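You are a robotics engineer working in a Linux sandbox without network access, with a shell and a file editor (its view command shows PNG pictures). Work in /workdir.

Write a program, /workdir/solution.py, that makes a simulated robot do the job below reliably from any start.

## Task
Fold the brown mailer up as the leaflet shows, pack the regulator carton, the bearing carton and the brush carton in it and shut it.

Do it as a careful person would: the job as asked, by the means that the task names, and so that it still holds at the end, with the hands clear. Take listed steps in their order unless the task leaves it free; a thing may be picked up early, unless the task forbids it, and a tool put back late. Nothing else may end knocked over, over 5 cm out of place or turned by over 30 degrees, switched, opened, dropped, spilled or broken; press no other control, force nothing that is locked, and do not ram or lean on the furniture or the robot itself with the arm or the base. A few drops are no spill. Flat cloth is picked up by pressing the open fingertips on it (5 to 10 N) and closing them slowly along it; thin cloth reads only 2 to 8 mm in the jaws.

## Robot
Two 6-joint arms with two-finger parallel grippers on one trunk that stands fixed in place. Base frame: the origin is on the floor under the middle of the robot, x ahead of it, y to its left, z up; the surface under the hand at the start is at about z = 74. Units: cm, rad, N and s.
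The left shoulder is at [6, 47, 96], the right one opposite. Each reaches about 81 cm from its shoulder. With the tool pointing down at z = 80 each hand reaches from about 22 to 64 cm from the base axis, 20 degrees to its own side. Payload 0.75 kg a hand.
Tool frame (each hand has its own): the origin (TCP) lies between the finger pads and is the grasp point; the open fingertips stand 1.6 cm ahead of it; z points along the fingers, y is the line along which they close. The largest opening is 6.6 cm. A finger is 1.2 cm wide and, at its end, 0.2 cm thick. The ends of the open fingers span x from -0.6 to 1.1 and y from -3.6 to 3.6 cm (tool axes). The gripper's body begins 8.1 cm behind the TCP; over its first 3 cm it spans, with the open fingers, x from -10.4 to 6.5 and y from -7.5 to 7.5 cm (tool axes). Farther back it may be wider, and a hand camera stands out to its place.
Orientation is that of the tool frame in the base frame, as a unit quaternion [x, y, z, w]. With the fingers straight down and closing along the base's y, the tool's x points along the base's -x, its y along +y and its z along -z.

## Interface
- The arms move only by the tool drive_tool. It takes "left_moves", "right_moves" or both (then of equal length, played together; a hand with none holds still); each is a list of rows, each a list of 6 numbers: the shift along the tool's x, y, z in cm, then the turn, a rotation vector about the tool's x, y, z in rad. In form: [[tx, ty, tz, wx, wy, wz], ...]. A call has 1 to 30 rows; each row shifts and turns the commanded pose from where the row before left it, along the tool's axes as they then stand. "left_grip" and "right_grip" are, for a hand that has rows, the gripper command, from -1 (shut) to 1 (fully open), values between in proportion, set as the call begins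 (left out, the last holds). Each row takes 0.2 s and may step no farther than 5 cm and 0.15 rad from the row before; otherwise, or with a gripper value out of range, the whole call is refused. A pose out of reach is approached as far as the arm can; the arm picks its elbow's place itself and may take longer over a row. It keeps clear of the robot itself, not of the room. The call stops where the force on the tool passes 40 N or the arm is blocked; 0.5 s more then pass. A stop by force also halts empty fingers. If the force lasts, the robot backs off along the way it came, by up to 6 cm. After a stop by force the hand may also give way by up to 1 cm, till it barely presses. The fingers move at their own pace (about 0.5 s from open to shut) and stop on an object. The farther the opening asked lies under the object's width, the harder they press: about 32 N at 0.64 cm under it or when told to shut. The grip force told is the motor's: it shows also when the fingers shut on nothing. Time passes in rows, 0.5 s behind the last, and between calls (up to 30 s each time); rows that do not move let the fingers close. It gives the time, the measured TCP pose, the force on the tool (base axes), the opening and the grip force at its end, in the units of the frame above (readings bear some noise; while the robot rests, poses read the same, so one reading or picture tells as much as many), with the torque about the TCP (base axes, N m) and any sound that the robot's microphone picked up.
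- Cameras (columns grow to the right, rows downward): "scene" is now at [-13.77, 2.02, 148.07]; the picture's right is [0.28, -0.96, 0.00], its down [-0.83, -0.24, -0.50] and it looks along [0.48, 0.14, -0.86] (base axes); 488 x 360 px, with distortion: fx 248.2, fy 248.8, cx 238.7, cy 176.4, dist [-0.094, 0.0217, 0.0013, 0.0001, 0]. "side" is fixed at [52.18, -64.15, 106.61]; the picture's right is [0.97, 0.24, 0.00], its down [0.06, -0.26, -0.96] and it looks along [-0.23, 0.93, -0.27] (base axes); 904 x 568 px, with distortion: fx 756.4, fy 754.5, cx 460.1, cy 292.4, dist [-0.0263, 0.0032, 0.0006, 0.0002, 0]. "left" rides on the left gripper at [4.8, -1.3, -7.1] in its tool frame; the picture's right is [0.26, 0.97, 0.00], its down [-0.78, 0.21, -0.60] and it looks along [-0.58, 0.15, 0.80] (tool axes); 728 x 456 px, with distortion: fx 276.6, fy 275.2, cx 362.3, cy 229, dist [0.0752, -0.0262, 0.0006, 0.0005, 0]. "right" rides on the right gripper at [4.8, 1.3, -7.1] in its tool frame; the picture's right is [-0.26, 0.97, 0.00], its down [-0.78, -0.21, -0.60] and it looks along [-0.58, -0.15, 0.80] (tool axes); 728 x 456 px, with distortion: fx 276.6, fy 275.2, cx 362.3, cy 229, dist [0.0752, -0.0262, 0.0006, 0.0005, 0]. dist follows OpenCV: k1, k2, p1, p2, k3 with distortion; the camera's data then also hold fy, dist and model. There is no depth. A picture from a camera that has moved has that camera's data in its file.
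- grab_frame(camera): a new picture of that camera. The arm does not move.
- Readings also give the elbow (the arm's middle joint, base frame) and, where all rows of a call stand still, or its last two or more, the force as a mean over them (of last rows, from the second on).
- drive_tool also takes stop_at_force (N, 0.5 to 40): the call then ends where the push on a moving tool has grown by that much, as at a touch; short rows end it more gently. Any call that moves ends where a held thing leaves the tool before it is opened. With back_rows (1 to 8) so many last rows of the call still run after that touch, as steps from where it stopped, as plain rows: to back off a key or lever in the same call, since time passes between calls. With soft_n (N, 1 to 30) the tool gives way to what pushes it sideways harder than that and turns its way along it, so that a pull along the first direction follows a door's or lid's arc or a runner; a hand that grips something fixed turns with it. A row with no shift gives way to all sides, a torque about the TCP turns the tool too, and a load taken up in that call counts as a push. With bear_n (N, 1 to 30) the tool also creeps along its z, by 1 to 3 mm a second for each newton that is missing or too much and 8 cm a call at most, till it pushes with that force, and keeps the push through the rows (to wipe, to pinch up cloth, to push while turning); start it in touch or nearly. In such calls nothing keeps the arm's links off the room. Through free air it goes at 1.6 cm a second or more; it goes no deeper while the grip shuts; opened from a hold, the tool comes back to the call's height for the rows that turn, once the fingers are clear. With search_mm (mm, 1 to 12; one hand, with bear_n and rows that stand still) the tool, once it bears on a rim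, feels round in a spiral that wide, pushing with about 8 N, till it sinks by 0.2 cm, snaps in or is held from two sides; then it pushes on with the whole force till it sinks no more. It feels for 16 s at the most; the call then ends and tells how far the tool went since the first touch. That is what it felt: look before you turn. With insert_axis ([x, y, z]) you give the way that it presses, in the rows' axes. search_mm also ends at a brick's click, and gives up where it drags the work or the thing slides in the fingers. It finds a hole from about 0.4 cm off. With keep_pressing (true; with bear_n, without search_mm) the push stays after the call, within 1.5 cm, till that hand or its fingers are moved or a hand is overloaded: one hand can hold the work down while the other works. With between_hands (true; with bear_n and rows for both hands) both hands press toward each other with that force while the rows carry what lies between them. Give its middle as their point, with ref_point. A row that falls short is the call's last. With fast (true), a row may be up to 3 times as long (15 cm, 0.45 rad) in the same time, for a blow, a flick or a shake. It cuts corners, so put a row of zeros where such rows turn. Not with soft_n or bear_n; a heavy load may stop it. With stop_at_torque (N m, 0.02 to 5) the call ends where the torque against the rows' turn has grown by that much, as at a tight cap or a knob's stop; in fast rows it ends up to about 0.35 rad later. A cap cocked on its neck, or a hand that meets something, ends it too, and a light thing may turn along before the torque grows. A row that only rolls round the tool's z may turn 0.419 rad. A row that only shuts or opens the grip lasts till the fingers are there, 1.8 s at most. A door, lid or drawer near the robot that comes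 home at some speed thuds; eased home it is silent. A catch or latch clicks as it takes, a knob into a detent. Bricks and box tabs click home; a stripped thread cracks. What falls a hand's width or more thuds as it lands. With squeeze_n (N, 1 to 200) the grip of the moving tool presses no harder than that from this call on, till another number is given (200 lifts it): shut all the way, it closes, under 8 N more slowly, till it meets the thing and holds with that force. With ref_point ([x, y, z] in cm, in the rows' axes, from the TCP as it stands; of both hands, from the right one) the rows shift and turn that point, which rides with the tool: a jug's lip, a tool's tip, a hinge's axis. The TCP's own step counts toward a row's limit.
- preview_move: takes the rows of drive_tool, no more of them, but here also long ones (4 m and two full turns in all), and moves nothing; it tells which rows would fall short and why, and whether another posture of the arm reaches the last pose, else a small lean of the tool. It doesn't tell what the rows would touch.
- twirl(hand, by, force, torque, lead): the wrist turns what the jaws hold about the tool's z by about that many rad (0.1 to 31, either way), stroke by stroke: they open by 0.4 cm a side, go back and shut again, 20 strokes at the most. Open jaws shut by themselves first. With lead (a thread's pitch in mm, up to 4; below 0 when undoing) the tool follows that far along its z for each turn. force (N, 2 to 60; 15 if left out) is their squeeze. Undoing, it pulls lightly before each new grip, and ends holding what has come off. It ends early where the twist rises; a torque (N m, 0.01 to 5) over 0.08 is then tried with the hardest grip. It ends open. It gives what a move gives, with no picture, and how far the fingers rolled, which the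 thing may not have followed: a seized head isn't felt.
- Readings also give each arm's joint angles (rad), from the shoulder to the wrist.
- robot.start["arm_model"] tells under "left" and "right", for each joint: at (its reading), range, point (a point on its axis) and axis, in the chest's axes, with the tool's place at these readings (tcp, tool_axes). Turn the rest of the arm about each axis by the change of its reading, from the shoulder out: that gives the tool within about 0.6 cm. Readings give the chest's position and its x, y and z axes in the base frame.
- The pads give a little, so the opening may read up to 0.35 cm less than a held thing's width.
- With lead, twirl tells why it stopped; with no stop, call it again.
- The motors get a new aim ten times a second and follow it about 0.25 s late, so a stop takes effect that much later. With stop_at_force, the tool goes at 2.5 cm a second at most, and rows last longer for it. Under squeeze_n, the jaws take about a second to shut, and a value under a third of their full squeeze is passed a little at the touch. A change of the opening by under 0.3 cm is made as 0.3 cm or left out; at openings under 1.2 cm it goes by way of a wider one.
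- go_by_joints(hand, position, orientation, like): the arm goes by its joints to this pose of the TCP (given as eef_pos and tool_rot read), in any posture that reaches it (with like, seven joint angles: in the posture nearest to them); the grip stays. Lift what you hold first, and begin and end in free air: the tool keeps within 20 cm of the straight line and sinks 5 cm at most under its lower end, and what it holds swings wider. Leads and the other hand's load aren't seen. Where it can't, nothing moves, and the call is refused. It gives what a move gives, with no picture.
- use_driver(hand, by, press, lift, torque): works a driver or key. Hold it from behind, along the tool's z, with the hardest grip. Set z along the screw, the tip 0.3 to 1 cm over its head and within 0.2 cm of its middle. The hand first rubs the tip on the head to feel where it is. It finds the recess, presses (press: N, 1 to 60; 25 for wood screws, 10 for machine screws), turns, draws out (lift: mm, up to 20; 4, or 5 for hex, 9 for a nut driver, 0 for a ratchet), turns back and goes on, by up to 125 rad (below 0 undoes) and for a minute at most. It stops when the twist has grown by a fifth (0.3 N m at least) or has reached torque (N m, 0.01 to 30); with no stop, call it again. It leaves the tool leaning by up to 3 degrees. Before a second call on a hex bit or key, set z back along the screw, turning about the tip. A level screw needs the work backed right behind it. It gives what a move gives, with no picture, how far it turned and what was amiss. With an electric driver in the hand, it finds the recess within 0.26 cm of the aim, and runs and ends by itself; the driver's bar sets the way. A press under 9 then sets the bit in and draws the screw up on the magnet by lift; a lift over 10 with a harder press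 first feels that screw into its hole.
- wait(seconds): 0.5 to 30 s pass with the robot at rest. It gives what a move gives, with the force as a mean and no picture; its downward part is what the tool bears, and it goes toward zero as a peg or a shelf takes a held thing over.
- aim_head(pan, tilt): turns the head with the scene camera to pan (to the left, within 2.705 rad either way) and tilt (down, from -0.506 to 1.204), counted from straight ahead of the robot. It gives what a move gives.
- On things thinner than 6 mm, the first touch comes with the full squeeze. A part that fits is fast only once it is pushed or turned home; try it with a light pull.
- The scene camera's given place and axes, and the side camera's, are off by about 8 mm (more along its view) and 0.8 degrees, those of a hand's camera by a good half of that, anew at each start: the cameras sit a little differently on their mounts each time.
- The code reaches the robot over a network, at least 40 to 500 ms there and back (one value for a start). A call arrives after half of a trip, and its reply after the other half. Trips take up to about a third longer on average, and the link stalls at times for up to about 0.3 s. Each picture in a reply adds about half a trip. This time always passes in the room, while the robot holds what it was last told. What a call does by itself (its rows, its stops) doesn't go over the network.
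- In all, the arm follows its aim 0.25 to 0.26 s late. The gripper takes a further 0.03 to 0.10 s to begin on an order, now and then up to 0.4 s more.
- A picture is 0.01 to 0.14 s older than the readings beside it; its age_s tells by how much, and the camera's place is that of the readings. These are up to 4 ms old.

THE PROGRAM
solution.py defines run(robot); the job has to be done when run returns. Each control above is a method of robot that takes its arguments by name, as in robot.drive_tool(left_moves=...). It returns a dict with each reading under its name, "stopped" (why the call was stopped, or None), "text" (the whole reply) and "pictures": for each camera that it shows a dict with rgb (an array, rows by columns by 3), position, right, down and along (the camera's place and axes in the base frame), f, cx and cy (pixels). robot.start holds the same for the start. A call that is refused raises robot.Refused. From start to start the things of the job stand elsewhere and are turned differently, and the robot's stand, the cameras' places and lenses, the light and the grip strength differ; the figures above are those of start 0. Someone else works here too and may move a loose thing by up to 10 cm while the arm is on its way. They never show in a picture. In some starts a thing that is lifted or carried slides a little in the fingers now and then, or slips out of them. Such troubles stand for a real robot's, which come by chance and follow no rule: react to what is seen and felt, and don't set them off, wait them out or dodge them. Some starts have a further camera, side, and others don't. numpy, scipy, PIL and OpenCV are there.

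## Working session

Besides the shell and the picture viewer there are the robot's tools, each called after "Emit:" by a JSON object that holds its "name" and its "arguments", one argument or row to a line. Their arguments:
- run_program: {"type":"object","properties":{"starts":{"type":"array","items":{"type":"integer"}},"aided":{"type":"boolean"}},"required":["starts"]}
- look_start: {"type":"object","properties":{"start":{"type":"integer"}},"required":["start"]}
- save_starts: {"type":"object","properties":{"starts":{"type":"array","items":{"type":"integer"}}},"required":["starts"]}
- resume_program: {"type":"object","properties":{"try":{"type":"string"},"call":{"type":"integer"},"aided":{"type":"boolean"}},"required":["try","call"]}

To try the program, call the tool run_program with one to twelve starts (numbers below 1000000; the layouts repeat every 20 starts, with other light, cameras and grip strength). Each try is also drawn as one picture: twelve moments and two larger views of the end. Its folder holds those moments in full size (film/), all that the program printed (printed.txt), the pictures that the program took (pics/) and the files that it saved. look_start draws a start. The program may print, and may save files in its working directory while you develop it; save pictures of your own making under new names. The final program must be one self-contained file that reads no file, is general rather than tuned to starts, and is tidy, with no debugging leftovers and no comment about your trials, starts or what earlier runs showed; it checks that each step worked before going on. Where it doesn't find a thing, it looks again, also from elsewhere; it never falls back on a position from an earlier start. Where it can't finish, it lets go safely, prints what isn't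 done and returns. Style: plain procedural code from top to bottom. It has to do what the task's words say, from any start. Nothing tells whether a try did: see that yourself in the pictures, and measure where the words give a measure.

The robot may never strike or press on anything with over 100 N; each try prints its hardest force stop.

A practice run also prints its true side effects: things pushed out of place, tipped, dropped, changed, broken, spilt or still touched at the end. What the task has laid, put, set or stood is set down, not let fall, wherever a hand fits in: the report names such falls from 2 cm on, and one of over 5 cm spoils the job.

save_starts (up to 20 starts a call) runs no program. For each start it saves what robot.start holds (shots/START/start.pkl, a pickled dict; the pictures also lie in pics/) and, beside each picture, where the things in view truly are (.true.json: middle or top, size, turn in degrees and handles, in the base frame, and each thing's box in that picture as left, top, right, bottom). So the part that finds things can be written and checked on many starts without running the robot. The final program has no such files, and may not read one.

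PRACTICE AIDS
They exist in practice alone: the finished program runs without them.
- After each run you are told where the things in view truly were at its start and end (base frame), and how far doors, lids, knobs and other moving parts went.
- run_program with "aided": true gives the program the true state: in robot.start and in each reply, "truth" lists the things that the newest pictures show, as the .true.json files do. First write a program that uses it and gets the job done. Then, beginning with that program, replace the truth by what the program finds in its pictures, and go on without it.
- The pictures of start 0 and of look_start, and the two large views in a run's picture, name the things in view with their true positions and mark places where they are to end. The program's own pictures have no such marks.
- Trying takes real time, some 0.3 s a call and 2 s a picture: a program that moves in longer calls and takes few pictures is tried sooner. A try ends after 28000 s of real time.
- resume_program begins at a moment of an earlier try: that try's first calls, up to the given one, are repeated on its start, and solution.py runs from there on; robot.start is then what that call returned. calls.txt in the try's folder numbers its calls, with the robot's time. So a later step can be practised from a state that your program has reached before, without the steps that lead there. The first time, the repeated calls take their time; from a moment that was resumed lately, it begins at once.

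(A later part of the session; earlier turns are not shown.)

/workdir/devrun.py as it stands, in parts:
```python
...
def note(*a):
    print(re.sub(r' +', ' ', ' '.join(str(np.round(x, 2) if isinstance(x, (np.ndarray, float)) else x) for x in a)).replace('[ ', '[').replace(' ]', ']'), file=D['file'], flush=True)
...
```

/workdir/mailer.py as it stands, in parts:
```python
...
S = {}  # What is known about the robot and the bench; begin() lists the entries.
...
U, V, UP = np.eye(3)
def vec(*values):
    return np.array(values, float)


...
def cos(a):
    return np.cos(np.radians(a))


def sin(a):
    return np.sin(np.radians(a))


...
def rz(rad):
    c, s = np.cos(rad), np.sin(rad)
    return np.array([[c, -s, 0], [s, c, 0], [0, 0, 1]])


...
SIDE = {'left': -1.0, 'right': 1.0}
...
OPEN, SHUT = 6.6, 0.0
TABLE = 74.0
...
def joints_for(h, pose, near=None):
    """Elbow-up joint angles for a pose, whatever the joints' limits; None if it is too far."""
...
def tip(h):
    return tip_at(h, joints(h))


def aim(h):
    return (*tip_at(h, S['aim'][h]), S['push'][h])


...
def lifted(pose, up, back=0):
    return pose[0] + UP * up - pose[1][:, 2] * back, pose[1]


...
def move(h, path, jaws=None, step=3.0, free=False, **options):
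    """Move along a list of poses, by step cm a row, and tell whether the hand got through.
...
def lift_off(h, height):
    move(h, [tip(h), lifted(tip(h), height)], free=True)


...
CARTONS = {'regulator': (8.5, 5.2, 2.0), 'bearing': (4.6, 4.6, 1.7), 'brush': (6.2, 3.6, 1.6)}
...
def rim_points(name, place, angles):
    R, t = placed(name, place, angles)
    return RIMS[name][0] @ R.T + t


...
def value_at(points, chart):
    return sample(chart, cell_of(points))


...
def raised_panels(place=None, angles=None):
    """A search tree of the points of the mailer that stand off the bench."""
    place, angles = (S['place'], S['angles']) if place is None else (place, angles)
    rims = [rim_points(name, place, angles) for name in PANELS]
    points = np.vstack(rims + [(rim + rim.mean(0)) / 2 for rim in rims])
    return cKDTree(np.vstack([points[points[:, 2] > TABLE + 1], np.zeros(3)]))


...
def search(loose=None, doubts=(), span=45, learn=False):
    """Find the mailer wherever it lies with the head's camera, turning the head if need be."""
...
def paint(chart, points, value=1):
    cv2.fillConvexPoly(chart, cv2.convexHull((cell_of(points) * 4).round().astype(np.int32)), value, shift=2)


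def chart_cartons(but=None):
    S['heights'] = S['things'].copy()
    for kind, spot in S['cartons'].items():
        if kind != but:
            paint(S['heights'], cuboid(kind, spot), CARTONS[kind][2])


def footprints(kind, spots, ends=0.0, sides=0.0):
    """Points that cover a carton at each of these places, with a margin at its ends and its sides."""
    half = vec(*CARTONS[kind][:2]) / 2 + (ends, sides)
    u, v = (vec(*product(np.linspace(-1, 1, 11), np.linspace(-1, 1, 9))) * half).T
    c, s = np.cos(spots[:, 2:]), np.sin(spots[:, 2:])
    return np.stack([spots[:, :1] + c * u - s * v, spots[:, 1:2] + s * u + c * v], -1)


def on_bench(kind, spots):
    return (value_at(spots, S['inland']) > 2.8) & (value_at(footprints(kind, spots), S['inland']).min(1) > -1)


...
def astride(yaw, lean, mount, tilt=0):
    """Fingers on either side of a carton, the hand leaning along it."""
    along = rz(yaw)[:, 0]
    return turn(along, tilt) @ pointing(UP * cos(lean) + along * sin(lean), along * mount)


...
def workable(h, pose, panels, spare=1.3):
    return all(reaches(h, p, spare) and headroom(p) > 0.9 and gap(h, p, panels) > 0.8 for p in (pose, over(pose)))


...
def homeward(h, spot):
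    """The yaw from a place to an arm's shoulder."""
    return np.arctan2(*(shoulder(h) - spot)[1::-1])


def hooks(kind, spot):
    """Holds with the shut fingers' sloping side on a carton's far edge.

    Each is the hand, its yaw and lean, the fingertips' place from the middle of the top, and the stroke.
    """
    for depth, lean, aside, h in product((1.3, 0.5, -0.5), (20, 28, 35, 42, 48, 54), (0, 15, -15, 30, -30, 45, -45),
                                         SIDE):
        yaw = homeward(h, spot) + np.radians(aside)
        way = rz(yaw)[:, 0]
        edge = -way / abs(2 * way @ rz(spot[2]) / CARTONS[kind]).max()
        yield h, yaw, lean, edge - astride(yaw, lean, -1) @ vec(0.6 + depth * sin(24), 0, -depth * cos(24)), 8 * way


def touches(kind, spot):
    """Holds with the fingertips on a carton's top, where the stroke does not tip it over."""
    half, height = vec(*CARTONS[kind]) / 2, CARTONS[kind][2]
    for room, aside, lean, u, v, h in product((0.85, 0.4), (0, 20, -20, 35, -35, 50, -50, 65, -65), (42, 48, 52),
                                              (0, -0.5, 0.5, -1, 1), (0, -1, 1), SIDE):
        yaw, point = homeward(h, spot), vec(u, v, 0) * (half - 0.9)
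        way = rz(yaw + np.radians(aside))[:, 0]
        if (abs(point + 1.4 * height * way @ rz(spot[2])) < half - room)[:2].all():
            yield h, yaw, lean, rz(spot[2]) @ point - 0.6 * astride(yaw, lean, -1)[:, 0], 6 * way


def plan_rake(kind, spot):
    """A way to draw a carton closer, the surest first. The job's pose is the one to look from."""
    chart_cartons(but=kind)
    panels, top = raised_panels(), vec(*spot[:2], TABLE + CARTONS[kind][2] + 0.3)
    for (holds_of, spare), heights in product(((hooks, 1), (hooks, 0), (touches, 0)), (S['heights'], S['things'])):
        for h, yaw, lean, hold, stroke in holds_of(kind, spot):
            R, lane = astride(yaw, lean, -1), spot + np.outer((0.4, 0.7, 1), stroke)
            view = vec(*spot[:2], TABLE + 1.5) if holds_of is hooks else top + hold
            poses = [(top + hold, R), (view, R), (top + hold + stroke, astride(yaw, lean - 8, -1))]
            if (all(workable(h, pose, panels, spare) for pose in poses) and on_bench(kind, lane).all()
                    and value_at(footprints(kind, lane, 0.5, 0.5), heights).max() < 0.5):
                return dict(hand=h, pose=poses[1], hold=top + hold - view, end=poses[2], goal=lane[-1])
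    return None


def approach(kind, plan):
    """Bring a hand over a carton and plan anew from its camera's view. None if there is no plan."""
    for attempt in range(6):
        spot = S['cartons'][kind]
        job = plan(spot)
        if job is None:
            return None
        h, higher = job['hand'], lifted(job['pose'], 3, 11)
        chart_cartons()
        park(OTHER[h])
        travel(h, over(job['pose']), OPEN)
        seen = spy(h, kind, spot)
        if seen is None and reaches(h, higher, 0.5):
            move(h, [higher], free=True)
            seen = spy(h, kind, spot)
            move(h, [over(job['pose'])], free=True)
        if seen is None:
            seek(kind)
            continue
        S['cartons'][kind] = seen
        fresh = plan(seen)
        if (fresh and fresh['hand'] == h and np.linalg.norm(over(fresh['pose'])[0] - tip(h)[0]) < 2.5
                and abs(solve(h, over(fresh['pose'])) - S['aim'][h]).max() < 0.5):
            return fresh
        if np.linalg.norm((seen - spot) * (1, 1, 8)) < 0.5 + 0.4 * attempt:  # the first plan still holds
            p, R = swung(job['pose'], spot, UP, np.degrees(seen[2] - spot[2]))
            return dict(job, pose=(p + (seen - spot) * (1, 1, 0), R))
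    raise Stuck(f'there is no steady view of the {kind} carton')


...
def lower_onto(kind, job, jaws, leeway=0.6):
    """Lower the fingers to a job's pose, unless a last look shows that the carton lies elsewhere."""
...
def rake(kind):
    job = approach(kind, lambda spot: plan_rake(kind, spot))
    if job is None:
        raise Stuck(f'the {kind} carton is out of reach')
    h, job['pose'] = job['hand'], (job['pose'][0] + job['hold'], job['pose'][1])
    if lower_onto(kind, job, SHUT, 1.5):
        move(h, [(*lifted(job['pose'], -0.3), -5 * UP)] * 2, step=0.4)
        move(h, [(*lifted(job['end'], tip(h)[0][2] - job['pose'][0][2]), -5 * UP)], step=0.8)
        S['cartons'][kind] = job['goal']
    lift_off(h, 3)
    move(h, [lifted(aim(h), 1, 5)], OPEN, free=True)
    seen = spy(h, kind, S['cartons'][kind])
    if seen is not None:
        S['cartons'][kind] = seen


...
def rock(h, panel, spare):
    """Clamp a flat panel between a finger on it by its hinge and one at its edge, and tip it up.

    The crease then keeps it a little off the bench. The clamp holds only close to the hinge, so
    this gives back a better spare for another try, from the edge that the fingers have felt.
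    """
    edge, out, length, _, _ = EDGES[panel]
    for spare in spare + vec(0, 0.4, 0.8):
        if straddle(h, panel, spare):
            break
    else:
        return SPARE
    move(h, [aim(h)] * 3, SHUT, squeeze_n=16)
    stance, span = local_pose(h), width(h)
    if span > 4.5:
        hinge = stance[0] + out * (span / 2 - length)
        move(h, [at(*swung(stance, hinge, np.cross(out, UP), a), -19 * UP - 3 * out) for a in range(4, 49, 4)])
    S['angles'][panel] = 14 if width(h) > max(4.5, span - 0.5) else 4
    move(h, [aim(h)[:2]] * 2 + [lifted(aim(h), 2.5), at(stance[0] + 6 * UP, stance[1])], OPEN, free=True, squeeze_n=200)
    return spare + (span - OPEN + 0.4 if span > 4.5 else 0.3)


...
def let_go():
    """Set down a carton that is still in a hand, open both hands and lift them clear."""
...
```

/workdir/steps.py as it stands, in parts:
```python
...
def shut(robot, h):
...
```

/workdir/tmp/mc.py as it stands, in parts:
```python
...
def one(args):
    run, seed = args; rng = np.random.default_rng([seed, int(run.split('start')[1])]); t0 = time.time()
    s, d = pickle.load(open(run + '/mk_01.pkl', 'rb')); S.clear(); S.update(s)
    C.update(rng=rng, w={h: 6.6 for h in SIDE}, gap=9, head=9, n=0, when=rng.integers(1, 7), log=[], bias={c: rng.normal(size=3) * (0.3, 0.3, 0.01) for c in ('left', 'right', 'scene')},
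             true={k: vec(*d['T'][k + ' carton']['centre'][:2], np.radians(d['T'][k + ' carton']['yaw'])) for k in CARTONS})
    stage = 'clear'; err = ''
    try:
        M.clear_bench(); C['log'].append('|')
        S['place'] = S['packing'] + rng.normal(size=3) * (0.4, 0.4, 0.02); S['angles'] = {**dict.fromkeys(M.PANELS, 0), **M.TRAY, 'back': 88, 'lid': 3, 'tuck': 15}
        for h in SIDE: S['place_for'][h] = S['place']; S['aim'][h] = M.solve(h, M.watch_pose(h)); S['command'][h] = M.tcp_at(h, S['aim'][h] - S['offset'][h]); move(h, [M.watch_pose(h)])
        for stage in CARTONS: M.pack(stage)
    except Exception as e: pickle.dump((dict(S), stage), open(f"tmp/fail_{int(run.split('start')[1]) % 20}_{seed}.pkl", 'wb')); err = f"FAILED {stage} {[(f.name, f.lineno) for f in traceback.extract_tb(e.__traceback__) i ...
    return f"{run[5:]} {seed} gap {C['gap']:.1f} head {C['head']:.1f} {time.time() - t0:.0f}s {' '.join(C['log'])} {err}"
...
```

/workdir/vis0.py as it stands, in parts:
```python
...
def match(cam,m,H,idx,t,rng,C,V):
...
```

Emit:
{"name": "run_program", "arguments": {
  "starts": [148,156,143,154],
  "aided": true
}}

```text
start 148: the program ran to its end; ended at 274 s after 140 calls; force stops 0; side effects: none; picture: runs/086_start148/film.png
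truly, at the start (base frame, cm): brown mailer middle [30.1, 12.0, 74.1], turned -27.0 degrees; regulator carton middle [43.0, -17.7, 75.0], turned 162.0 degrees; brown mailer inside top [30.3, 12.4, 74.3], turned -27.0 degrees; bearing carton middle [53.6, 15.2, 74.8], turned -130.0 degrees; brush carton middle [62.2, 5.5, 74.8], turned -119.0 degrees; brown mailer right front ear middle [35.8, -1.0, 74.1], turned to -0.0 degrees (shut 90.0, open 0.0); brown mailer front wall middle [26.0, 4.0, 74.1], turned to 0.0 degrees (shut 90.0, open 0.0); brown mailer right outer wall middle [41.0, 6.4, 74.1], turned to -0.0 degrees (shut 90.0, open 0.0); brown mailer right wall top middle [44.4, 4.7, 74.1], turned to 0.0 degrees (shut 90.0, open 0.0); brown mailer right inner wall middle [47.7, 3.0, 74.1], turned to 0.0 degrees (shut 90.0, open 0.0); brown mailer back wall middle [34.2, 20.2, 74.1], turned to -0.0 degrees (shut 90.0, open 0.0); brown mailer lid middle [38.3, 28.1, 74.1], turned to -0.0 degrees (shut 90.0, open 0.0); brown mailer right back ear middle [44.0, 15.0, 74.1], turned to 0.0 degrees (shut 90.0, open 0.0); brown mailer left front ear middle [16.2, 9.0, 74.1], turned to -0.0 degrees (shut 90.0, open 0.0); brown mailer left back ear middle [24.3, 25.0, 74.1], turned to 0.0 degrees (shut 90.0, open 0.0); brown mailer right lid wing middle [47.4, 23.4, 74.1], turned to 0.0 degrees (shut 90.0, open 0.0)
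truly, at the end (base frame, cm): brown mailer middle [27.5, 17.8, 74.2], turned -90.0 degrees; regulator carton middle [44.8, -23.0, 75.0], turned -158.0 degrees; brown mailer inside top [27.9, 17.8, 74.3], turned -90.0 degrees; bearing carton middle [60.1, 16.4, 74.8], turned 157.0 degrees; brush carton middle [59.3, 8.9, 74.8], turned -23.0 degrees; brown mailer tuck flap middle [52.9, 17.7, 76.5], turned to 50.5 degrees (shut 90.0, open 0.0); brown mailer lid middle [45.5, 17.7, 74.2], turned to 0.1 degrees (shut 90.0, open 0.0); brown mailer right lid wing middle [45.4, 7.5, 74.2], turned to 0.4 degrees (shut 90.0, open 0.0); brown mailer left lid wing middle [45.5, 28.0, 74.2], turned to 0.1 degrees (shut 90.0, open 0.0); brown mailer back wall middle [36.6, 17.8, 74.2], turned to -0.1 degrees (shut 90.0, open 0.0); brown mailer right back ear middle [36.4, 6.8, 74.2], turned to 0.5 degrees (shut 90.0, open 0.0); mailer leaflet middle [69.5, 30.0, 87.3], turned -51.0 degrees; brown mailer left back ear middle [36.5, 28.8, 74.2], turned to -0.0 degrees (shut 90.0, open 0.0); brown mailer right outer wall middle [27.4, 5.5, 74.2], turned to -0.0 degrees (shut 90.0, open 0.0); brown mailer right wall top middle [27.4, 1.8, 74.2], turned to 0.8 degrees (shut 90.0, open 0.0); brown mailer right inner wall middle [27.3, -2.0, 74.2], turned to -0.0 degrees (shut 90.0, open 0.0)
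truly, parts that move: brown mailer right front ear turns from 90 (shut) to 0 (open) degrees: -0 at the start, -0 to 0.5 on the way, 0.5 at the end; brown mailer front wall turns from 90 (shut) to 0 (open) degrees: 0 at the start, 0 to 0.1 on the way, 0.1 at the end; brown mailer right outer wall turns from 90 (shut) to 0 (open) degrees: -0 at the start, -0.2 to 0.5 on the way, -0 at the end; brown mailer right wall top turns from 90 (shut) to 0 (open) degrees: 0 at the start, 0 to 1.2 on the way, 0.8 at the end; brown mailer right inner wall turns from 90 (shut) to 0 (open) degrees: 0 at the start, 0 to 0 on the way, -0 at the end; brown mailer back wall turns from 90 (shut) to 0 (open) degrees: -0 at the start, -0.1 to 3.8 on the way, -0.1 at the end; brown mailer lid turns from 90 (shut) to 0 (open) degrees: -0 at the start, -0 to 5.2 on the way, 0.1 at the end; brown mailer right back ear turns from 90 (shut) to 0 (open) degrees: 0 at the start, 0 to 0.5 on the way, 0.5 at the end

start 156: the program ran to its end; ended at 295 s after 144 calls; force stops 0; side effects: none; picture: runs/086_start156/film.png
truly, at the start (base frame, cm): brown mailer middle [28.6, 14.0, 74.1], turned -39.0 degrees; regulator carton middle [41.3, -14.3, 75.0], turned 127.0 degrees; brown mailer inside top [28.8, 14.3, 74.3], turned -39.0 degrees; bearing carton middle [55.4, 17.5, 74.8], turned 67.0 degrees; brush carton middle [59.9, -2.5, 74.8], turned 12.0 degrees; brown mailer right front ear middle [31.5, 0.1, 74.1], turned to -0.0 degrees (shut 90.0, open 0.0); brown mailer right wall top middle [41.1, 3.9, 74.1], turned to 0.0 degrees (shut 90.0, open 0.0); brown mailer right inner wall middle [44.0, 1.6, 74.1], turned to 0.0 degrees (shut 90.0, open 0.0);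 brown mailer right outer wall middle [38.2, 6.3, 74.1], turned to -0.0 degrees (shut 90.0, open 0.0); brown mailer front wall middle [22.9, 6.9, 74.1], turned to 0.0 degrees (shut 90.0, open 0.0); brown mailer right back ear middle [42.8, 14.1, 74.1], turned to 0.0 degrees (shut 90.0, open 0.0); brown mailer back wall middle [34.3, 21.1, 74.1], turned to -0.0 degrees (shut 90.0, open 0.0); brown mailer lid middle [39.9, 28.1, 74.1], turned to -0.0 degrees (shut 90.0, open 0.0); brown mailer left back ear middle [25.6, 27.9, 74.1], turned to 0.0 degrees (shut 90.0, open 0.0); brown mailer left lid wing middle [31.8, 34.5, 74.1], turned to 0.0 degrees (shut 90.0, open 0.0); brown mailer right lid wing middle [47.9, 21.6, 74.1], turned to 0.0 degrees (shut 90.0, open 0.0)
truly, at the end (base frame, cm): brown mailer middle [27.9, 18.0, 74.2], turned -90.0 degrees; regulator carton middle [44.9, -23.3, 75.0], turned 179.0 degrees; brown mailer inside top [28.3, 18.0, 74.3], turned -90.0 degrees; bearing carton middle [60.2, 15.7, 74.8], turned 157.0 degrees; brush carton middle [54.6, -0.4, 74.8], turned 13.0 degrees; brown mailer tuck flap middle [53.4, 17.9, 76.6], turned to 49.9 degrees (shut 90.0, open 0.0); brown mailer lid middle [46.0, 17.9, 74.2], turned to 0.2 degrees (shut 90.0, open 0.0); brown mailer right lid wing middle [45.9, 7.7, 74.2], turned to 0.3 degrees (shut 90.0, open 0.0); brown mailer left lid wing middle [46.0, 28.2, 74.2], turned to 0.1 degrees (shut 90.0, open 0.0); brown mailer back wall middle [37.0, 18.0, 74.2], turned to -0.0 degrees (shut 90.0, open 0.0); mailer leaflet middle [66.2, 32.9, 87.3], turned -47.0 degrees; brown mailer right back ear middle [36.8, 6.9, 74.2], turned to 0.1 degrees (shut 90.0, open 0.0); brown mailer left back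 ear middle [36.9, 29.0, 74.2], turned to 0.0 degrees (shut 90.0, open 0.0); brown mailer right outer wall middle [27.9, 5.7, 74.2], turned to -0.1 degrees (shut 90.0, open 0.0); brown mailer right wall top middle [27.9, 1.9, 74.2], turned to 1.0 degrees (shut 90.0, open 0.0); brown mailer left outer wall middle [28.0, 30.3, 74.2], turned to 0.0 degrees (shut 90.0, open 0.0)
truly, parts that move: brown mailer right front ear turns from 90 (shut) to 0 (open) degrees: -0 at the start, -0 to 0.1 on the way, 0.1 at the end; brown mailer right wall top turns from 90 (shut) to 0 (open) degrees: 0 at the start, 0 to 1.4 on the way, 1 at the end; brown mailer right inner wall turns from 90 (shut) to 0 (open) degrees: 0 at the start, 0 to 0 on the way, -0 at the end; brown mailer right outer wall turns from 90 (shut) to 0 (open) degrees: -0 at the start, -0.1 to 0.2 on the way, -0.1 at the end; brown mailer front wall turns from 90 (shut) to 0 (open) degrees: 0 at the start, 0 to 0.1 on the way, 0.1 at the end; brown mailer right back ear turns from 90 (shut) to 0 (open) degrees: 0 at the start, 0 to 0.1 on the way, 0.1 at the end; brown mailer back wall turns from 90 (shut) to 0 (open) degrees: -0 at the start, -0.1 to 3.8 on the way, -0 at the end; brown mailer lid turns from 90 (shut) to 0 (open) degrees: -0 at the start, -0.1 to 5.3 on the way, 0.2 at the end

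start 143: the program ran to its end; ended at 235 s after 127 calls; force stops 0; side effects: none; picture: runs/086_start143/film.png
truly, at the start (base frame, cm): brown mailer middle [32.4, 7.3, 74.1], turned -48.0 degrees; regulator carton middle [37.9, -12.2, 75.0], turned 140.0 degrees; brown mailer inside top [32.7, 7.6, 74.3], turned -48.0 degrees; bearing carton middle [55.8, -2.7, 74.8], turned -137.0 degrees; brush carton middle [64.7, 9.8, 74.8], turned -62.0 degrees; brown mailer left lid wing middle [39.0, 27.0, 74.1], turned to 0.0 degrees (shut 90.0, open 0.0); brown mailer lid middle [45.8, 19.4, 74.1], turned to -0.0 degrees (shut 90.0, open 0.0); brown mailer tuck flap middle [52.2, 25.1, 74.1], turned to -0.0 degrees (shut 90.0, open 0.0); brown mailer left back ear middle [31.7, 21.5, 74.1], turned to 0.0 degrees (shut 90.0, open 0.0); brown mailer back wall middle [39.2, 13.4, 74.1], turned to -0.0 degrees (shut 90.0, open 0.0); brown mailer right front ear middle [33.0, -6.8, 74.1], turned to -0.0 degrees (shut 90.0, open 0.0); brown mailer right inner wall middle [45.6, -7.4, 74.1], turned to 0.0 degrees (shut 90.0, open 0.0); brown mailer right wall top middle [43.1, -4.7, 74.1], turned to 0.0 degrees (shut 90.0, open 0.0); brown mailer right outer wall middle [40.6, -1.8, 74.1], turned to -0.0 degrees (shut 90.0, open 0.0); brown mailer right lid wing middle [52.6, 11.7, 74.1], turned to 0.0 degrees (shut 90.0, open 0.0); mailer leaflet middle [59.2, 44.2, 87.3], turned -46.0 degrees
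truly, at the end (base frame, cm): brown mailer middle [26.8, 17.1, 74.2], turned -90.0 degrees; regulator carton middle [49.3, -17.1, 75.0], turned -113.0 degrees; brown mailer inside top [27.2, 17.1, 74.3], turned -90.0 degrees; bearing carton middle [54.8, 0.0, 74.8], turned -137.0 degrees; brush carton middle [63.0, 10.1, 75.8], turned -70.0 degrees; brown mailer tuck flap middle [52.3, 16.9, 76.5], turned to 50.4 degrees (shut 90.0, open 0.0); brown mailer lid middle [44.8, 17.0, 74.2], turned to 0.1 degrees (shut 90.0, open 0.0); brown mailer right lid wing middle [44.7, 6.7, 74.2], turned to 0.3 degrees (shut 90.0, open 0.0); brown mailer left lid wing middle [44.8, 27.2, 74.2], turned to 0.1 degrees (shut 90.0, open 0.0); brown mailer back wall middle [35.9, 17.0, 74.2], turned to -0.1 degrees (shut 90.0, open 0.0); brown mailer right back ear middle [35.7, 6.0, 74.2], turned to 0.8 degrees (shut 90.0, open 0.0); brown mailer left back ear middle [35.8, 28.0, 74.2], turned to 0.0 degrees (shut 90.0, open 0.0); brown mailer right outer wall middle [26.7, 4.8, 74.2], turned to -0.0 degrees (shut 90.0, open 0.0); brown mailer right wall top middle [26.7, 1.0, 74.2], turned to 1.0 degrees (shut 90.0, open 0.0); mailer leaflet middle [59.2, 44.2, 87.3], turned -46.0 degrees; brown mailer left outer wall middle [26.8, 29.4, 74.2], turned to 0.0 degrees (shut 90.0, open 0.0)
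truly, parts that move: brown mailer left lid wing turns from 90 (shut) to 0 (open) degrees: 0 at the start, 0 to 0.1 on the way, 0.1 at the end; brown mailer lid turns from 90 (shut) to 0 (open) degrees: -0 at the start, -0 to 5.2 on the way, 0.1 at the end; brown mailer tuck flap turns from 90 (shut) to 0 (open) degrees: -0 at the start, -0 to 87.8 on the way, 50.4 at the end; brown mailer left back ear turns from 90 (shut) to 0 (open) degrees: 0 at the start, 0 to 0 on the way, 0 at the end; brown mailer back wall turns from 90 (shut) to 0 (open) degrees: -0 at the start, -0.1 to 3.8 on the way, -0.1 at the end; brown mailer right front ear turns from 90 (shut) to 0 (open) degrees: -0 at the start, -0 to 0.8 on the way, 0.8 at the end; brown mailer right inner wall turns from 90 (shut) to 0 (open) degrees: 0 at the start, 0 to 0 on the way, -0 at the end; brown mailer right wall top turns from 90 (shut) to 0 (open) degrees: 0 at the start, 0 to 1.5 on the way, 1 at the end

start 154: the program ran to its end; ended at 190 s after 102 calls; force stops 0; side effects: none; picture: runs/086_start154/film.png
truly, at the start (base frame, cm): brown mailer middle [29.9, 6.6, 74.1], turned -29.0 degrees; regulator carton middle [43.9, -19.8, 75.0], turned 152.0 degrees; brown mailer inside top [30.1, 7.0, 74.3], turned -29.0 degrees; bearing carton middle [59.4, 9.5, 74.8], turned 98.0 degrees; brush carton middle [61.0, -8.4, 74.8], turned -44.0 degrees; brown mailer back wall middle [34.4, 14.6, 74.1], turned to -0.0 degrees (shut 90.0, open 0.0); brown mailer lid middle [38.8, 22.3, 74.1], turned to -0.0 degrees (shut 90.0, open 0.0); brown mailer right back ear middle [43.9, 9.0, 74.1], turned to 0.0 degrees (shut 90.0, open 0.0); brown mailer right lid wing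 middle [47.7, 17.3, 74.1], turned to 0.0 degrees (shut 90.0, open 0.0); brown mailer left lid wing middle [29.9, 27.4, 74.1], turned to 0.0 degrees (shut 90.0, open 0.0); brown mailer left back ear middle [24.7, 19.8, 74.1], turned to 0.0 degrees (shut 90.0, open 0.0); brown mailer tuck flap middle [43.0, 29.8, 74.1], turned to -0.0 degrees (shut 90.0, open 0.0); brown mailer right front ear middle [35.1, -6.6, 74.1], turned to -0.0 degrees (shut 90.0, open 0.0); brown mailer right outer wall middle [40.6, 0.6, 74.1], turned to -0.0 degrees (shut 90.0, open 0.0); brown mailer right wall top middle [43.9, -1.3, 74.1], turned to 0.0 degrees (shut 90.0, open 0.0); brown mailer front wall middle [25.5, -1.3, 74.1], turned to 0.0 degrees (shut 90.0, open 0.0)
truly, at the end (base frame, cm): brown mailer middle [27.5, 17.6, 74.2], turned -90.0 degrees; regulator carton middle [45.0, -23.1, 75.0], turned -157.0 degrees; brown mailer inside top [27.9, 17.6, 74.3], turned -90.0 degrees; bearing carton middle [59.4, 9.5, 74.8], turned 98.0 degrees; brush carton middle [53.3, -11.6, 74.8], turned -41.0 degrees; brown mailer tuck flap middle [52.9, 17.5, 76.6], turned to 51.3 degrees (shut 90.0, open 0.0); brown mailer lid middle [45.5, 17.5, 74.2], turned to -0.1 degrees (shut 90.0, open 0.0); brown mailer right lid wing middle [45.5, 7.3, 74.2], turned to 0.8 degrees (shut 90.0, open 0.0); brown mailer left lid wing middle [45.6, 27.8, 74.2], turned to 0.1 degrees (shut 90.0, open 0.0); brown mailer back wall middle [36.6, 17.6, 74.2], turned to -0.1 degrees (shut 90.0, open 0.0); brown mailer right back ear middle [36.4, 6.6, 74.2], turned to 1.0 degrees (shut 90.0, open 0.0); brown mailer left back ear middle [36.5, 28.6, 74.2], turned to 0.0 degrees (shut 90.0, open 0.0);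 mailer leaflet middle [60.4, 40.7, 87.3], turned -44.0 degrees; brown mailer right outer wall middle [27.4, 5.3, 74.2], turned to -0.0 degrees (shut 90.0, open 0.0); brown mailer right wall top middle [27.4, 1.5, 74.2], turned to 0.9 degrees (shut 90.0, open 0.0); brown mailer right inner wall middle [27.4, -2.2, 74.2], turned to -0.0 degrees (shut 90.0, open 0.0)
truly, parts that move: brown mailer back wall turns from 90 (shut) to 0 (open) degrees: -0 at the start, -0.1 to 4 on the way, -0.1 at the end; brown mailer lid turns from 90 (shut) to 0 (open) degrees: -0 at the start, -0.1 to 5.3 on the way, -0.1 at the end; brown mailer right back ear turns from 90 (shut) to 0 (open) degrees: 0 at the start, 0 to 1.1 on the way, 1 at the end; brown mailer right lid wing turns from 90 (shut) to 0 (open) degrees: 0 at the start, 0 to 0.8 on the way, 0.8 at the end; brown mailer left lid wing turns from 90 (shut) to 0 (open) degrees: 0 at the start, 0 to 0.1 on the way, 0.1 at the end; brown mailer left back ear turns from 90 (shut) to 0 (open) degrees: 0 at the start, 0 to 0 on the way, 0 at the end; brown mailer tuck flap turns from 90 (shut) to 0 (open) degrees: -0 at the start, -0 to 89.6 on the way, 51.3 at the end; brown mailer right front ear turns from 90 (shut) to 0 (open) degrees: -0 at the start, -0 to 1.1 on the way, 1.1 at the end
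```

```bash
cd /workdir; for s in 148 156 143 154; do echo == $s; grep -E "TEST| rake:|FAILED|STOP|bru\[" runs/086_start$s/log.txt | grep -v "view" | awk '/rake:/{ if ($0 !~ /(bru|bea|reg)\[/ && $0 !~ /STOP/ && $2!=first && first!="") next; if (first=="") first=$2} {print}' | cut -c1-150; done
```

```text
== 148
TEST real brush [62.01 5.46 4.19]
74 rake:1178 l [34.5 8.7 2.1] e [0.2 -0. 0.2] F [-5 2 9] w 0.0 
75 rake:1179 l [26.1 8.7 1.9] e [0. 0.6 -0.1] F [8 -2 3] w 0.0 bru[54.8, 9.2, 74.8]-121/0 
TEST the brush carton is out of reach
TEST the regulator carton is out of reach
TEST the bearing carton is out of reach
TEST the brush carton is out of reach
95 pick:1141 l [22.9 9.1 4.8] e [-0.1 0. -0.7] F [2 -1 -3] w 3.6 bru[54.4, 9.5, 78.7]-120/1 
97 travel:822 l [26.4 10.4 5.2] e [-0.2 0.1 -0.3] F [-1 0 -3] w 3.58 bru[59.0, 9.2, 79.1]-23/1 
100 put:1158 l [26.7 10.2 2.6] e [0.1 -0.2 0.3] F [0 -1 2] w 3.58 bru[59.1, 8.9, 76.6]-23/0 
101 put:1158 l [26.4 10.4 1.2] e [-0.2 0. -0.2] F [-7 2 1] w 3.58 bru[59.0, 9.1, 75.2]-23/1 
103 put:1166 l [26.2 10.3 2.1] e [-0.3 -0.1 -0.8] F [8 -2 -3] w 4.19 bru[59.3, 8.9, 74.8]-23/0 
== 156
77 rake:1178 r [36.3 8.9 2.2] e [0.1 0.1 0.2] F [0 1 8] w 0.0 
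78 rake:1179 r [32.9 6.9 2.1] e [2.6 -0.6 -0.1] F [5 6 5] w 0.0 bru[58.3, -2.6, 74.8]13/0 
TEST brush (np.float64(0.4), -65, 1, 0)
TEST the regulator carton is out of reach
TEST the bearing carton is out of reach
90 rake:1178 l [34.1 5.4 2.3] e [0.1 -0.1 0.3] F [-1 1 9] w 0.0 
91 rake:1179 l [28.2 4.4 2.2] e [-0. 0.5 -0.1] F [8 1 4] w 0.0 bru[54.7, -0.5, 74.8]13/0 
TEST brush (np.float64(0.5), 20, 0, 0)
== 143
60 rake:1178 l [21.6 26.6 2.3] e [0.2 0. 0.3] F [-2 -1 8] w 0.0 
TEST brush (np.float64(0.5), 65, 0.5, 1)
TEST the regulator carton is out of reach
72 rake:1178 l [25.3 11.2 2.5] e [0.3 0.2 0.3] F [-4 0 9] w 0.0 
73 rake:1179 l [20.9 13.3 2.4] e [0.1 -2. -0.1] F [8 -1 4] w 0.0 bea[54.9, -0.1, 74.8]-137/0 
TEST bearing (np.float64(0.6), -50, 0, 1)
84 rake:1178 l [22.2 24.5 2.3] e [0.3 0. 0.3] F [-4 -1 8] w 0.0 
85 rake:1179 l [15.4 23.9 0.7] e [-0.6 -1. -1.7] F [6 1 -2] w 0.0 bru[63.0, 10.1, 75.8]-70/90 
TEST brush (np.float64(0.5), -20, 1, -1)
== 154
TEST real brush [60.78 -8.27 5.47]
55 rake:1178 r [37. 5.2 1.6] e [0. 0.1 0.2] F [-1 -3 9] w 0.0 
56 rake:1179 r [32. -1.2 1.4] e [0.2 -0.2 -0.2] F [4 7 3] w 0.0 bru[53.6, -11.4, 74.8]-41/0 
TEST the brush carton is out of reach
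TEST the regulator carton is out of reach
TEST the bearing carton is out of reach
TEST the brush carton is out of reach
```

```bash
cd /workdir; for s in 156 143; do echo == $s; grep -E " (straddle|rock|take_flat_tuck|glance):" runs/086_start$s/log.txt | cut -c1-140 | head -44; done
```

```text
== 156
104 glance:869 l [-1.6 26.6 9.1] e [0.4 -0.1 0.1] F [-4 -2 0] w 6.6 
 view 31 glance:871 left wrong=0.2 [28.35 14.03 -38.25] tuck=0.1 err [-0.25 0.03 0.75] 
106 straddle:1305 l [-2.2 26.8 3.3] e [-0.2 0.1 0.] F [1 0 0] w 6.6 M [-0.03 0.05] 
107 straddle:1305 l [-1.9 26.5 2.1] e [0.1 -0.2 -0.1] F [1 1 2] w 6.6 M [-0.02 0.12] 
108 straddle:1305 l [-1.9 26.5 1.4] e [0.1 -0.2 0.] F [2 1 2] w 6.6 M [-0.02 0.09] 
109 straddle:1306 l [-2.3 26.6 0.3] e [-0.3 -0. -0.1] F [1 0 6] w 6.6 M [0.12 0.01] 
110 straddle:1307 l [-2.3 26.6 0.3] e [-0. 0. -0.] F [1 -1 13] w 6.56 M [0.37 -0.05] 
111 straddle:1310 l [-2.3 26.7 0.2] e [-0. 0. -0.] F [3 0 17] w 6.56 M [0.44 0.01] 
112 straddle:1310 l [-2.3 26.7 0.2] e [-0. 0. -0.] F [3 1 14] w 6.56 M [0.18 0.05] 
113 straddle:1310 l [-2.4 26.7 0.2] e [-0.1 0. 0.] F [4 2 14] w 6.6 M [-0.53 0.08] 
114 rock:1329 l [-2.5 27.5 0.3] e [-0.2 0.9 0.1] F [3 5 11] w 4.15 
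115 rock:1335 l [-2.7 27.8 6.1] e [-0.2 0.2 -0.3] F [-1 1 -2] w 6.6 
116 glance:869 l [-2. 26.7 8.9] e [-0. 0. -0.1] F [0 -1 -3] w 6.6 
 view 32 glance:871 left wrong=0.1 [28.33 14. -38.1] tuck=0.4 err [-0.17 0. 0.9] 
118 straddle:1305 l [-1.9 27.1 3.4] e [0.1 0.1 0.2] F [2 2 1] w 6.6 M [-0.05 0.1] 
119 straddle:1305 l [-1.8 26.8 2.3] e [0.2 -0.2 0.1] F [2 0 1] w 6.6 M [-0.02 0.1] 
120 straddle:1305 l [-2.1 26.7 1.3] e [-0.1 -0.3 -0.] F [-1 0 1] w 6.6 M [-0.09 0.07] 
121 straddle:1306 l [-2.1 26.9 0.3] e [-0.1 -0.1 -0.1] F [0 0 7] w 6.58 M [0.19 0.12] 
122 straddle:1307 l [-2.2 26.9 0.3] e [-0. 0. -0.] F [-1 -2 15] w 6.56 M [0.55 -0.07] 
123 straddle:1310 l [-2.2 26.9 0.2] e [0. 0. -0.] F [3 0 15] w 6.54 M [0.43 0.08] 
124 straddle:1310 l [-2.2 26.9 0.2] e [-0. 0. -0.1] F [3 0 14] w 6.56 M [0.37 0.09] 
125 straddle:1310 l [-2.2 26.9 0.2] e [-0. 0. -0.] F [4 1 13] w 6.56 M [-0.45 0.09] 
126 rock:1329 l [-2.2 26.7 0.2] e [-0.1 -0.2 -0.] F [3 0 14] w 6.0 
127 rock:1333 l [-2.2 25.7 2.6] e [0. 0.1 0.1] F [-4 2 23] w 5.8 tf=48 
128 rock:1335 l [-2.3 26.9 6.2] e [-0.1 0.2 0.] F [-3 -1 1] w 6.6 tf=19 
129 glance:869 l [-2.2 26.7 8.9] e [-0.2 -0. -0.1] F [0 -1 -3] w 6.6 
 view 33 glance:871 left wrong=0.5 [28.35 14.06 -38.34] tuck=20.2 err [-0.25 0.06 0.66] 
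137 take_flat_tuck:1475 r [14.2 -3.7 5.5] e [0.1 -0.2 -0.6] F [1 0 -3] w 0.0 
138 take_flat_tuck:1476 r [30.2 -36. 22.1] e [-0.3 -0.1 0.1] F [2 3 0] w 0.0 
== 143
98 glance:869 l [-1.7 27.1 9.3] e [0.3 0.4 0.3] F [-4 -2 0] w 6.61 
 view 32 glance:871 left wrong=0.0 [32.92 7.58 -48.09] tuck=0.4 err [0.52 0.28 -0.09] 
100 straddle:1305 l [-2.3 26.7 3.2] e [-0.3 0. -0.1] F [-1 0 1] w 6.61 M [-0.06 0.12] 
101 straddle:1305 l [-2.1 26.6 2.] e [-0.1 -0.1 -0.1] F [0 0 2] w 6.61 M [-0.1 0.09] 
102 straddle:1305 l [-1.9 26.5 1.4] e [0.1 -0.1 0.] F [1 1 2] w 6.61 M [-0.01 0.14] 
103 straddle:1306 l [-2.1 26.5 0.3] e [-0.1 -0.2 -0.1] F [0 0 6] w 6.57 M [0.13 0.1] 
104 straddle:1307 l [-2.1 26.5 0.3] e [0. 0. -0.] F [-2 -1 16] w 6.57 M [0.52 -0.16] 
105 straddle:1310 l [-2.1 26.4 0.2] e [-0. -0. -0.] F [3 1 16] w 6.57 M [0.5 0.03] 
106 straddle:1310 l [-2.1 26.4 0.2] e [-0. -0. -0.] F [4 1 14] w 6.57 M [0.38 -0.] 
107 straddle:1310 l [-2.1 26.4 0.2] e [-0. -0. -0.] F [5 2 12] w 6.57 M [0.11 -0.03] 
108 straddle:1310 l [-2.2 26.4 0.2] e [-0.1 -0. 0.] F [5 2 14] w 6.61 M [-0.6 0.05] 
109 rock:1329 l [-2.2 26.6 0.2] e [-0.1 0.2 0.1] F [1 2 13] w 5.97 
110 rock:1333 l [-2.2 25.6 2.6] e [-0. 0. -0.] F [3 5 21] w 5.85 tf=48 
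111 rock:1335 l [-2.2 26.8 6.4] e [-0. 0.2 0.2] F [-4 -2 2] w 6.61 tf=19 
112 glance:869 l [-2.1 26.7 8.7] e [-0.1 0. -0.3] F [0 1 -2] w 6.61 
 view 33 glance:871 left wrong=0.0 [32.9 7.64 -48.23] tuck=19.2 err [0.5 0.34 -0.23] 
120 take_flat_tuck:1475 r [14.2 -3.6 5.9] e [-0. -0.1 -0.3] F [-1 1 -3] w 0.0 
121 take_flat_tuck:1476 r [28.2 -29.5 21.9] e [-0.2 -0.3 -0.1] F [1 4 0] w 0.0 
```

```bash
cd /workdir; python - <<'E'
import glob,re
from collections import Counter
rows=[]
for f in sorted(glob.glob('runs/07*/log.txt')+glob.glob('runs/08*/log.txt')):
    L=[l for l in open(f) if re.match(r'\d+ (rock|straddle):',l)]
    seq=[];n=0;prev=''
    for l in L:
        k=l.split()[1]
        if k.startswith('straddle') and prev.startswith('straddle') and k>prev and ' M ' in l and False: pass
        if k.startswith('rock') and prev.startswith('straddle'):
            w=float(re.search(r' w ([\d.]+)',l)[1]); p=re.search(r'\[(.*?)\]',l)[1].split(); seq.append([('T' if float(p[1])>20 else 'F' if float(p[1])<-5 else 'L' if float(p[0])<0 else 'R'),w,''])
        if k.startswith('rock') and seq and re.search(r'(tf|fw|iw)=(1[2-9]|[2-9]\d)',l): seq[-1][2]='+'
        prev=k
    if seq: print(f[5:-8],' '.join(f'{a}{w:.1f}{c}' for a,w,c in seq))
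E
```

```text
070_start0 T5.6+ R6.3+ L6.5+ F6.0+
070_start21 T5.3 T6.4+ R6.1+ L6.2+ F6.0+
070_start3 T5.8+ R5.9+ L6.4+ F6.2+
070_start5 T6.0+ L6.2+ F5.9 F6.2+
070_start6 T6.2+ L6.1+ F6.0+
070_start8 T6.3+ R6.3+ L5.9+ F5.9+
071_start10 R6.2 R6.2+ T5.5+ L6.5+ F6.2+
071_start13 R6.3+ T6.5+ L6.5+ F6.1+
071_start14 T6.3+ R6.4+ L6.3+ F6.1+
071_start17 T6.0+ L6.5+ F6.0+
071_start18 T5.1 T5.7+ R6.3+ L6.3+ F6.0+
071_start7 T5.7+ R6.5+ L6.5+ F6.1+
073_start20 T5.1 T0.0 T6.0+ R6.3+ L6.0+ F6.1+
073_start22 T6.3+ L6.5+ F6.1+
073_start31 T6.2+ R6.4+ L6.5+ F6.0+
073_start32 T6.2+ R6.5+ L6.4+ F6.2+
073_start35 R6.3+ T6.4+ L6.2+ F6.2+
073_start36 T5.0 T6.3+ R6.4+ L6.5+ F6.1+
073_start39 T6.4+ R6.5+ L6.3+ F6.0+
076_start100 T4.8 T6.5+ R6.3+ L6.4+ F5.9 F6.1+
076_start101 T5.2+ R6.4+ L6.4+ F5.8+
084_start120 T5.0+ R6.2+ L6.5+ F6.0+
084_start121 T6.0+ R6.3+ L6.2+ F5.8+
084_start125 T5.4+ L6.4+ F5.9+
084_start128 T6.0+ R6.5+ L6.4+ F6.2+
084_start130 R6.3+ T6.3+ L6.3+ F6.0+
084_start131 T6.3+ R6.4+ L6.4+ F6.1+
084_start132 T6.1+ R6.3+ L6.4+ F6.2+
084_start133 R6.3+ T6.4+ L6.2+ F6.1+
084_start134 T6.2+ R6.0+ L6.3+ F5.8 F6.2+
084_start135 R6.3+ T6.0+ L6.3+ F6.2+
084_start139 T5.7+ R6.5+ L5.9+ F6.2+
086_start143 T6.0+
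086_start148 T6.2+
086_start154 T6.3+
086_start156 T4.2 T6.0+
```

```bash
cd /workdir; python - <<'E'
s=open('mailer.py').read()
def rep(a,b):
    global s
    assert s.count(a)==1,a
    s=s.replace(a,b)
rep("(span - OPEN + 0.4 if span > 4.5 else 0.3)","(max(span - OPEN + 0.4, -0.6) if span > 4.5 else 0.3)")
a=s.index('def hooks(kind'); b=s.index('def approach(')
s=s[:a]+'''def hooks(kind, spot):
    """The hand and its first and last pose, for drawing a carton back with the shut fingers' sloping side."""
    top = vec(*spot[:2], TABLE + CARTONS[kind][2] + 0.3)
    for depth, lean, aside, h in product((1.3, 0.5, -0.5), (20, 28, 35, 42, 48, 54), (0, 15, -15, 30, -30, 45, -45),
                                         SIDE):
        yaw = homeward(h, spot) + np.radians(aside)
        way, side = rz(yaw)[:, 0], vec(0.6 + depth * sin(24), 0, -depth * cos(24))
        edge = top - way / abs(2 * way @ rz(spot[2]) / CARTONS[kind]).max()
        first, last = astride(yaw, lean, -1), astride(yaw, lean - 8, -1)
        yield h, (edge - first @ side, first), (edge + 8 * way - last @ side, last), 8 * way


def nips(kind, spot):
    """The same for drawing it back by its near end. The jaws turn it square as they shut."""
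    length, breadth, _ = CARTONS[kind]
    for depth, skew, lean, end, h in product((2.2, 1.4), (0, 4, -4, 7, -7, 10, -10), (38, 45, 49, 52),
                                             range(0, 360, 90 if length == breadth else 180), SIDE):
        yaw = spot[2] + np.radians(end + skew * (OPEN - breadth))
        middle = vec(*spot[:2], TABLE + 1.05) + (length / 2 - depth + 0.6) * rz(spot[2] + np.radians(end))[:, 0]
        p, R, stroke = middle - 0.6 * rz(yaw)[:, 0], astride(yaw, lean, -1), 7 * rz(homeward(h, spot))[:, 0]
        yield h, (p, R), (p + stroke, R), stroke


def plan_rake(kind, spot):
    """A way to draw a carton closer, the surest first. The job's pose is the one to look from."""
    chart_cartons(but=kind)
    panels = raised_panels()
    for spare, holds_of, heights in product((1, 0), (hooks, nips), (S['heights'], S['things'])):
        for h, first, last, stroke in holds_of(kind, spot):
            lane = spot + np.outer((0.4, 0.7, 1), stroke)
            view = (vec(*spot[:2], TABLE + 1.5), first[1]) if holds_of is hooks else first
            if (all(workable(h, pose, panels, spare) for pose in (first, view, last)) and on_bench(kind, lane).all()
                    and value_at(footprints(kind, lane, 0.5, 0.5), heights).max() < 0.5):
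                return dict(hand=h, pose=view, reach=first[0] - view[0], last=last, goal=lane[-1], nip=holds_of is nips)
    return None


'''+s[b:]
a=s.index("    h, job['pose'] = job['hand'], (job['pose'][0] + job['hold']"); b=s.index("    lift_off(h, 3)\n    move(h, [lifted(aim(h), 1, 5)], OPEN")
s=s[:a]+'''    h, job['pose'] = job['hand'], (job['pose'][0] + job['reach'], job['pose'][1])
    if job['nip'] and lower_onto(kind, job, OPEN):
        move(h, [tip(h)] * 6, SHUT, squeeze_n=25)
        move(h, [lifted(job['last'], tip(h)[0][2] - job['pose'][0][2])], step=0.8)
        move(h, [aim(h)] * 3, OPEN, squeeze_n=200)
        S['cartons'][kind] = job['goal']
    elif not job['nip'] and lower_onto(kind, job, SHUT, 1.5):
        move(h, [(*lifted(job['pose'], -0.3), -5 * UP)] * 2, step=0.4)
        move(h, [(*lifted(job['last'], tip(h)[0][2] - job['pose'][0][2]), -5 * UP)], step=0.8)
        S['cartons'][kind] = job['goal']
'''+s[b:]
s=s.replace('''    """The hand and its first and last pose, for drawing a carton back with the shut fingers' sloping side."""''','''    """Ways to draw a carton back by its far edge, with the shut fingers' sloping side.

    Each is the hand, its first and its last pose, and the carton's shift.
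    """''').replace('''"""The same for drawing it back by its near end. The jaws turn it square as they shut."""''','''"""Ways to draw a carton back by its near end. The jaws turn it square as they shut."""''')
open('mailer.py','w').write(s)
E
awk 'length>120' mailer.py; time OMP_NUM_THREADS=1 python tmp/far2.py | head -5; grep -n -A22 "^def rake" mailer.py
```

```text
71.0 49 [0.88 0.88 0.37 0.12]
72.0 59 [0.71 0.71 0.75 0.24]
73.0 47 [0.55 0.55 0.55 0.25]
74.0 47 [0.34 0.34 0.34 0.27]
75.0 38 [0.11 0.11 0.11 0.27]
1173:def rake(kind):
1174-    job = approach(kind, lambda spot: plan_rake(kind, spot))
1175-    if job is None:
1176-        raise Stuck(f'the {kind} carton is out of reach')
1177-    h, job['pose'] = job['hand'], (job['pose'][0] + job['reach'], job['pose'][1])
1178-    if job['nip'] and lower_onto(kind, job, OPEN):
1179-        move(h, [tip(h)] * 6, SHUT, squeeze_n=25)
1180-        move(h, [lifted(job['last'], tip(h)[0][2] - job['pose'][0][2])], step=0.8)
1181-        move(h, [aim(h)] * 3, OPEN, squeeze_n=200)
1182-        S['cartons'][kind] = job['goal']
1183-    elif not job['nip'] and lower_onto(kind, job, SHUT, 1.5):
1184-        move(h, [(*lifted(job['pose'], -0.3), -5 * UP)] * 2, step=0.4)
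1185-        move(h, [(*lifted(job['last'], tip(h)[0][2] - job['pose'][0][2]), -5 * UP)], step=0.8)
1186-        S['cartons'][kind] = job['goal']
1187-    lift_off(h, 3)
1188-    move(h, [lifted(aim(h), 1, 5)], OPEN, free=True)
1189-    seen = spy(h, kind, S['cartons'][kind])
1190-    if seen is not None:
1191-        S['cartons'][kind] = seen
1192-
1193-
1194-def shift_carton(kind, banned):
1195-    """Try to move a carton out of a zone; False if no hand has a way to."""
real	0m28.242s
user	0m53.873s
sys	0m0.142s
```

```bash
cd /workdir; cat > solution.py <<'E'
import sys
sys.path.insert(0, '/workdir')
import devrun, numpy as np
import mailer as M
from mailer import S, vec, rz, CARTONS, SIDE, product
def tests():
    for name in M.PANELS: M.paint(S['things'], M.rim_points(name, S['place'], {}), 0.6)
    nips = M.nips
    def worst(kind, spot):
        def skew(way):
            a = np.degrees(np.arctan2(-way[1][1][1, 2], -way[1][1][0, 2]) - spot[2]); p = 90 if kind == 'bearing' else 180
            return abs((a + p / 2) % p - p / 2)
        for way in sorted(list(nips(kind, spot))[::-1], key=lambda w: -round(skew(w))):
            S['info'] = (round(skew(way)), way[0], round(np.degrees(np.arccos(-way[1][1][2, 2]))), M.joints_for(way[0], way[1])); yield way
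    M.hooks, M.nips = (lambda *a: ()), worst
    for kind in ('brush', 'regulator', 'bearing'):
        try: devrun.note('TEST before', kind, S['cartons'][kind]); M.rake(kind); devrun.note('TEST', kind, *S['info'])
        except M.Stuck as e: devrun.note('TEST', e)
    M.let_go()
def run(robot):
    devrun.run(robot, 2, tests)
E
```

```text
(no output)
```

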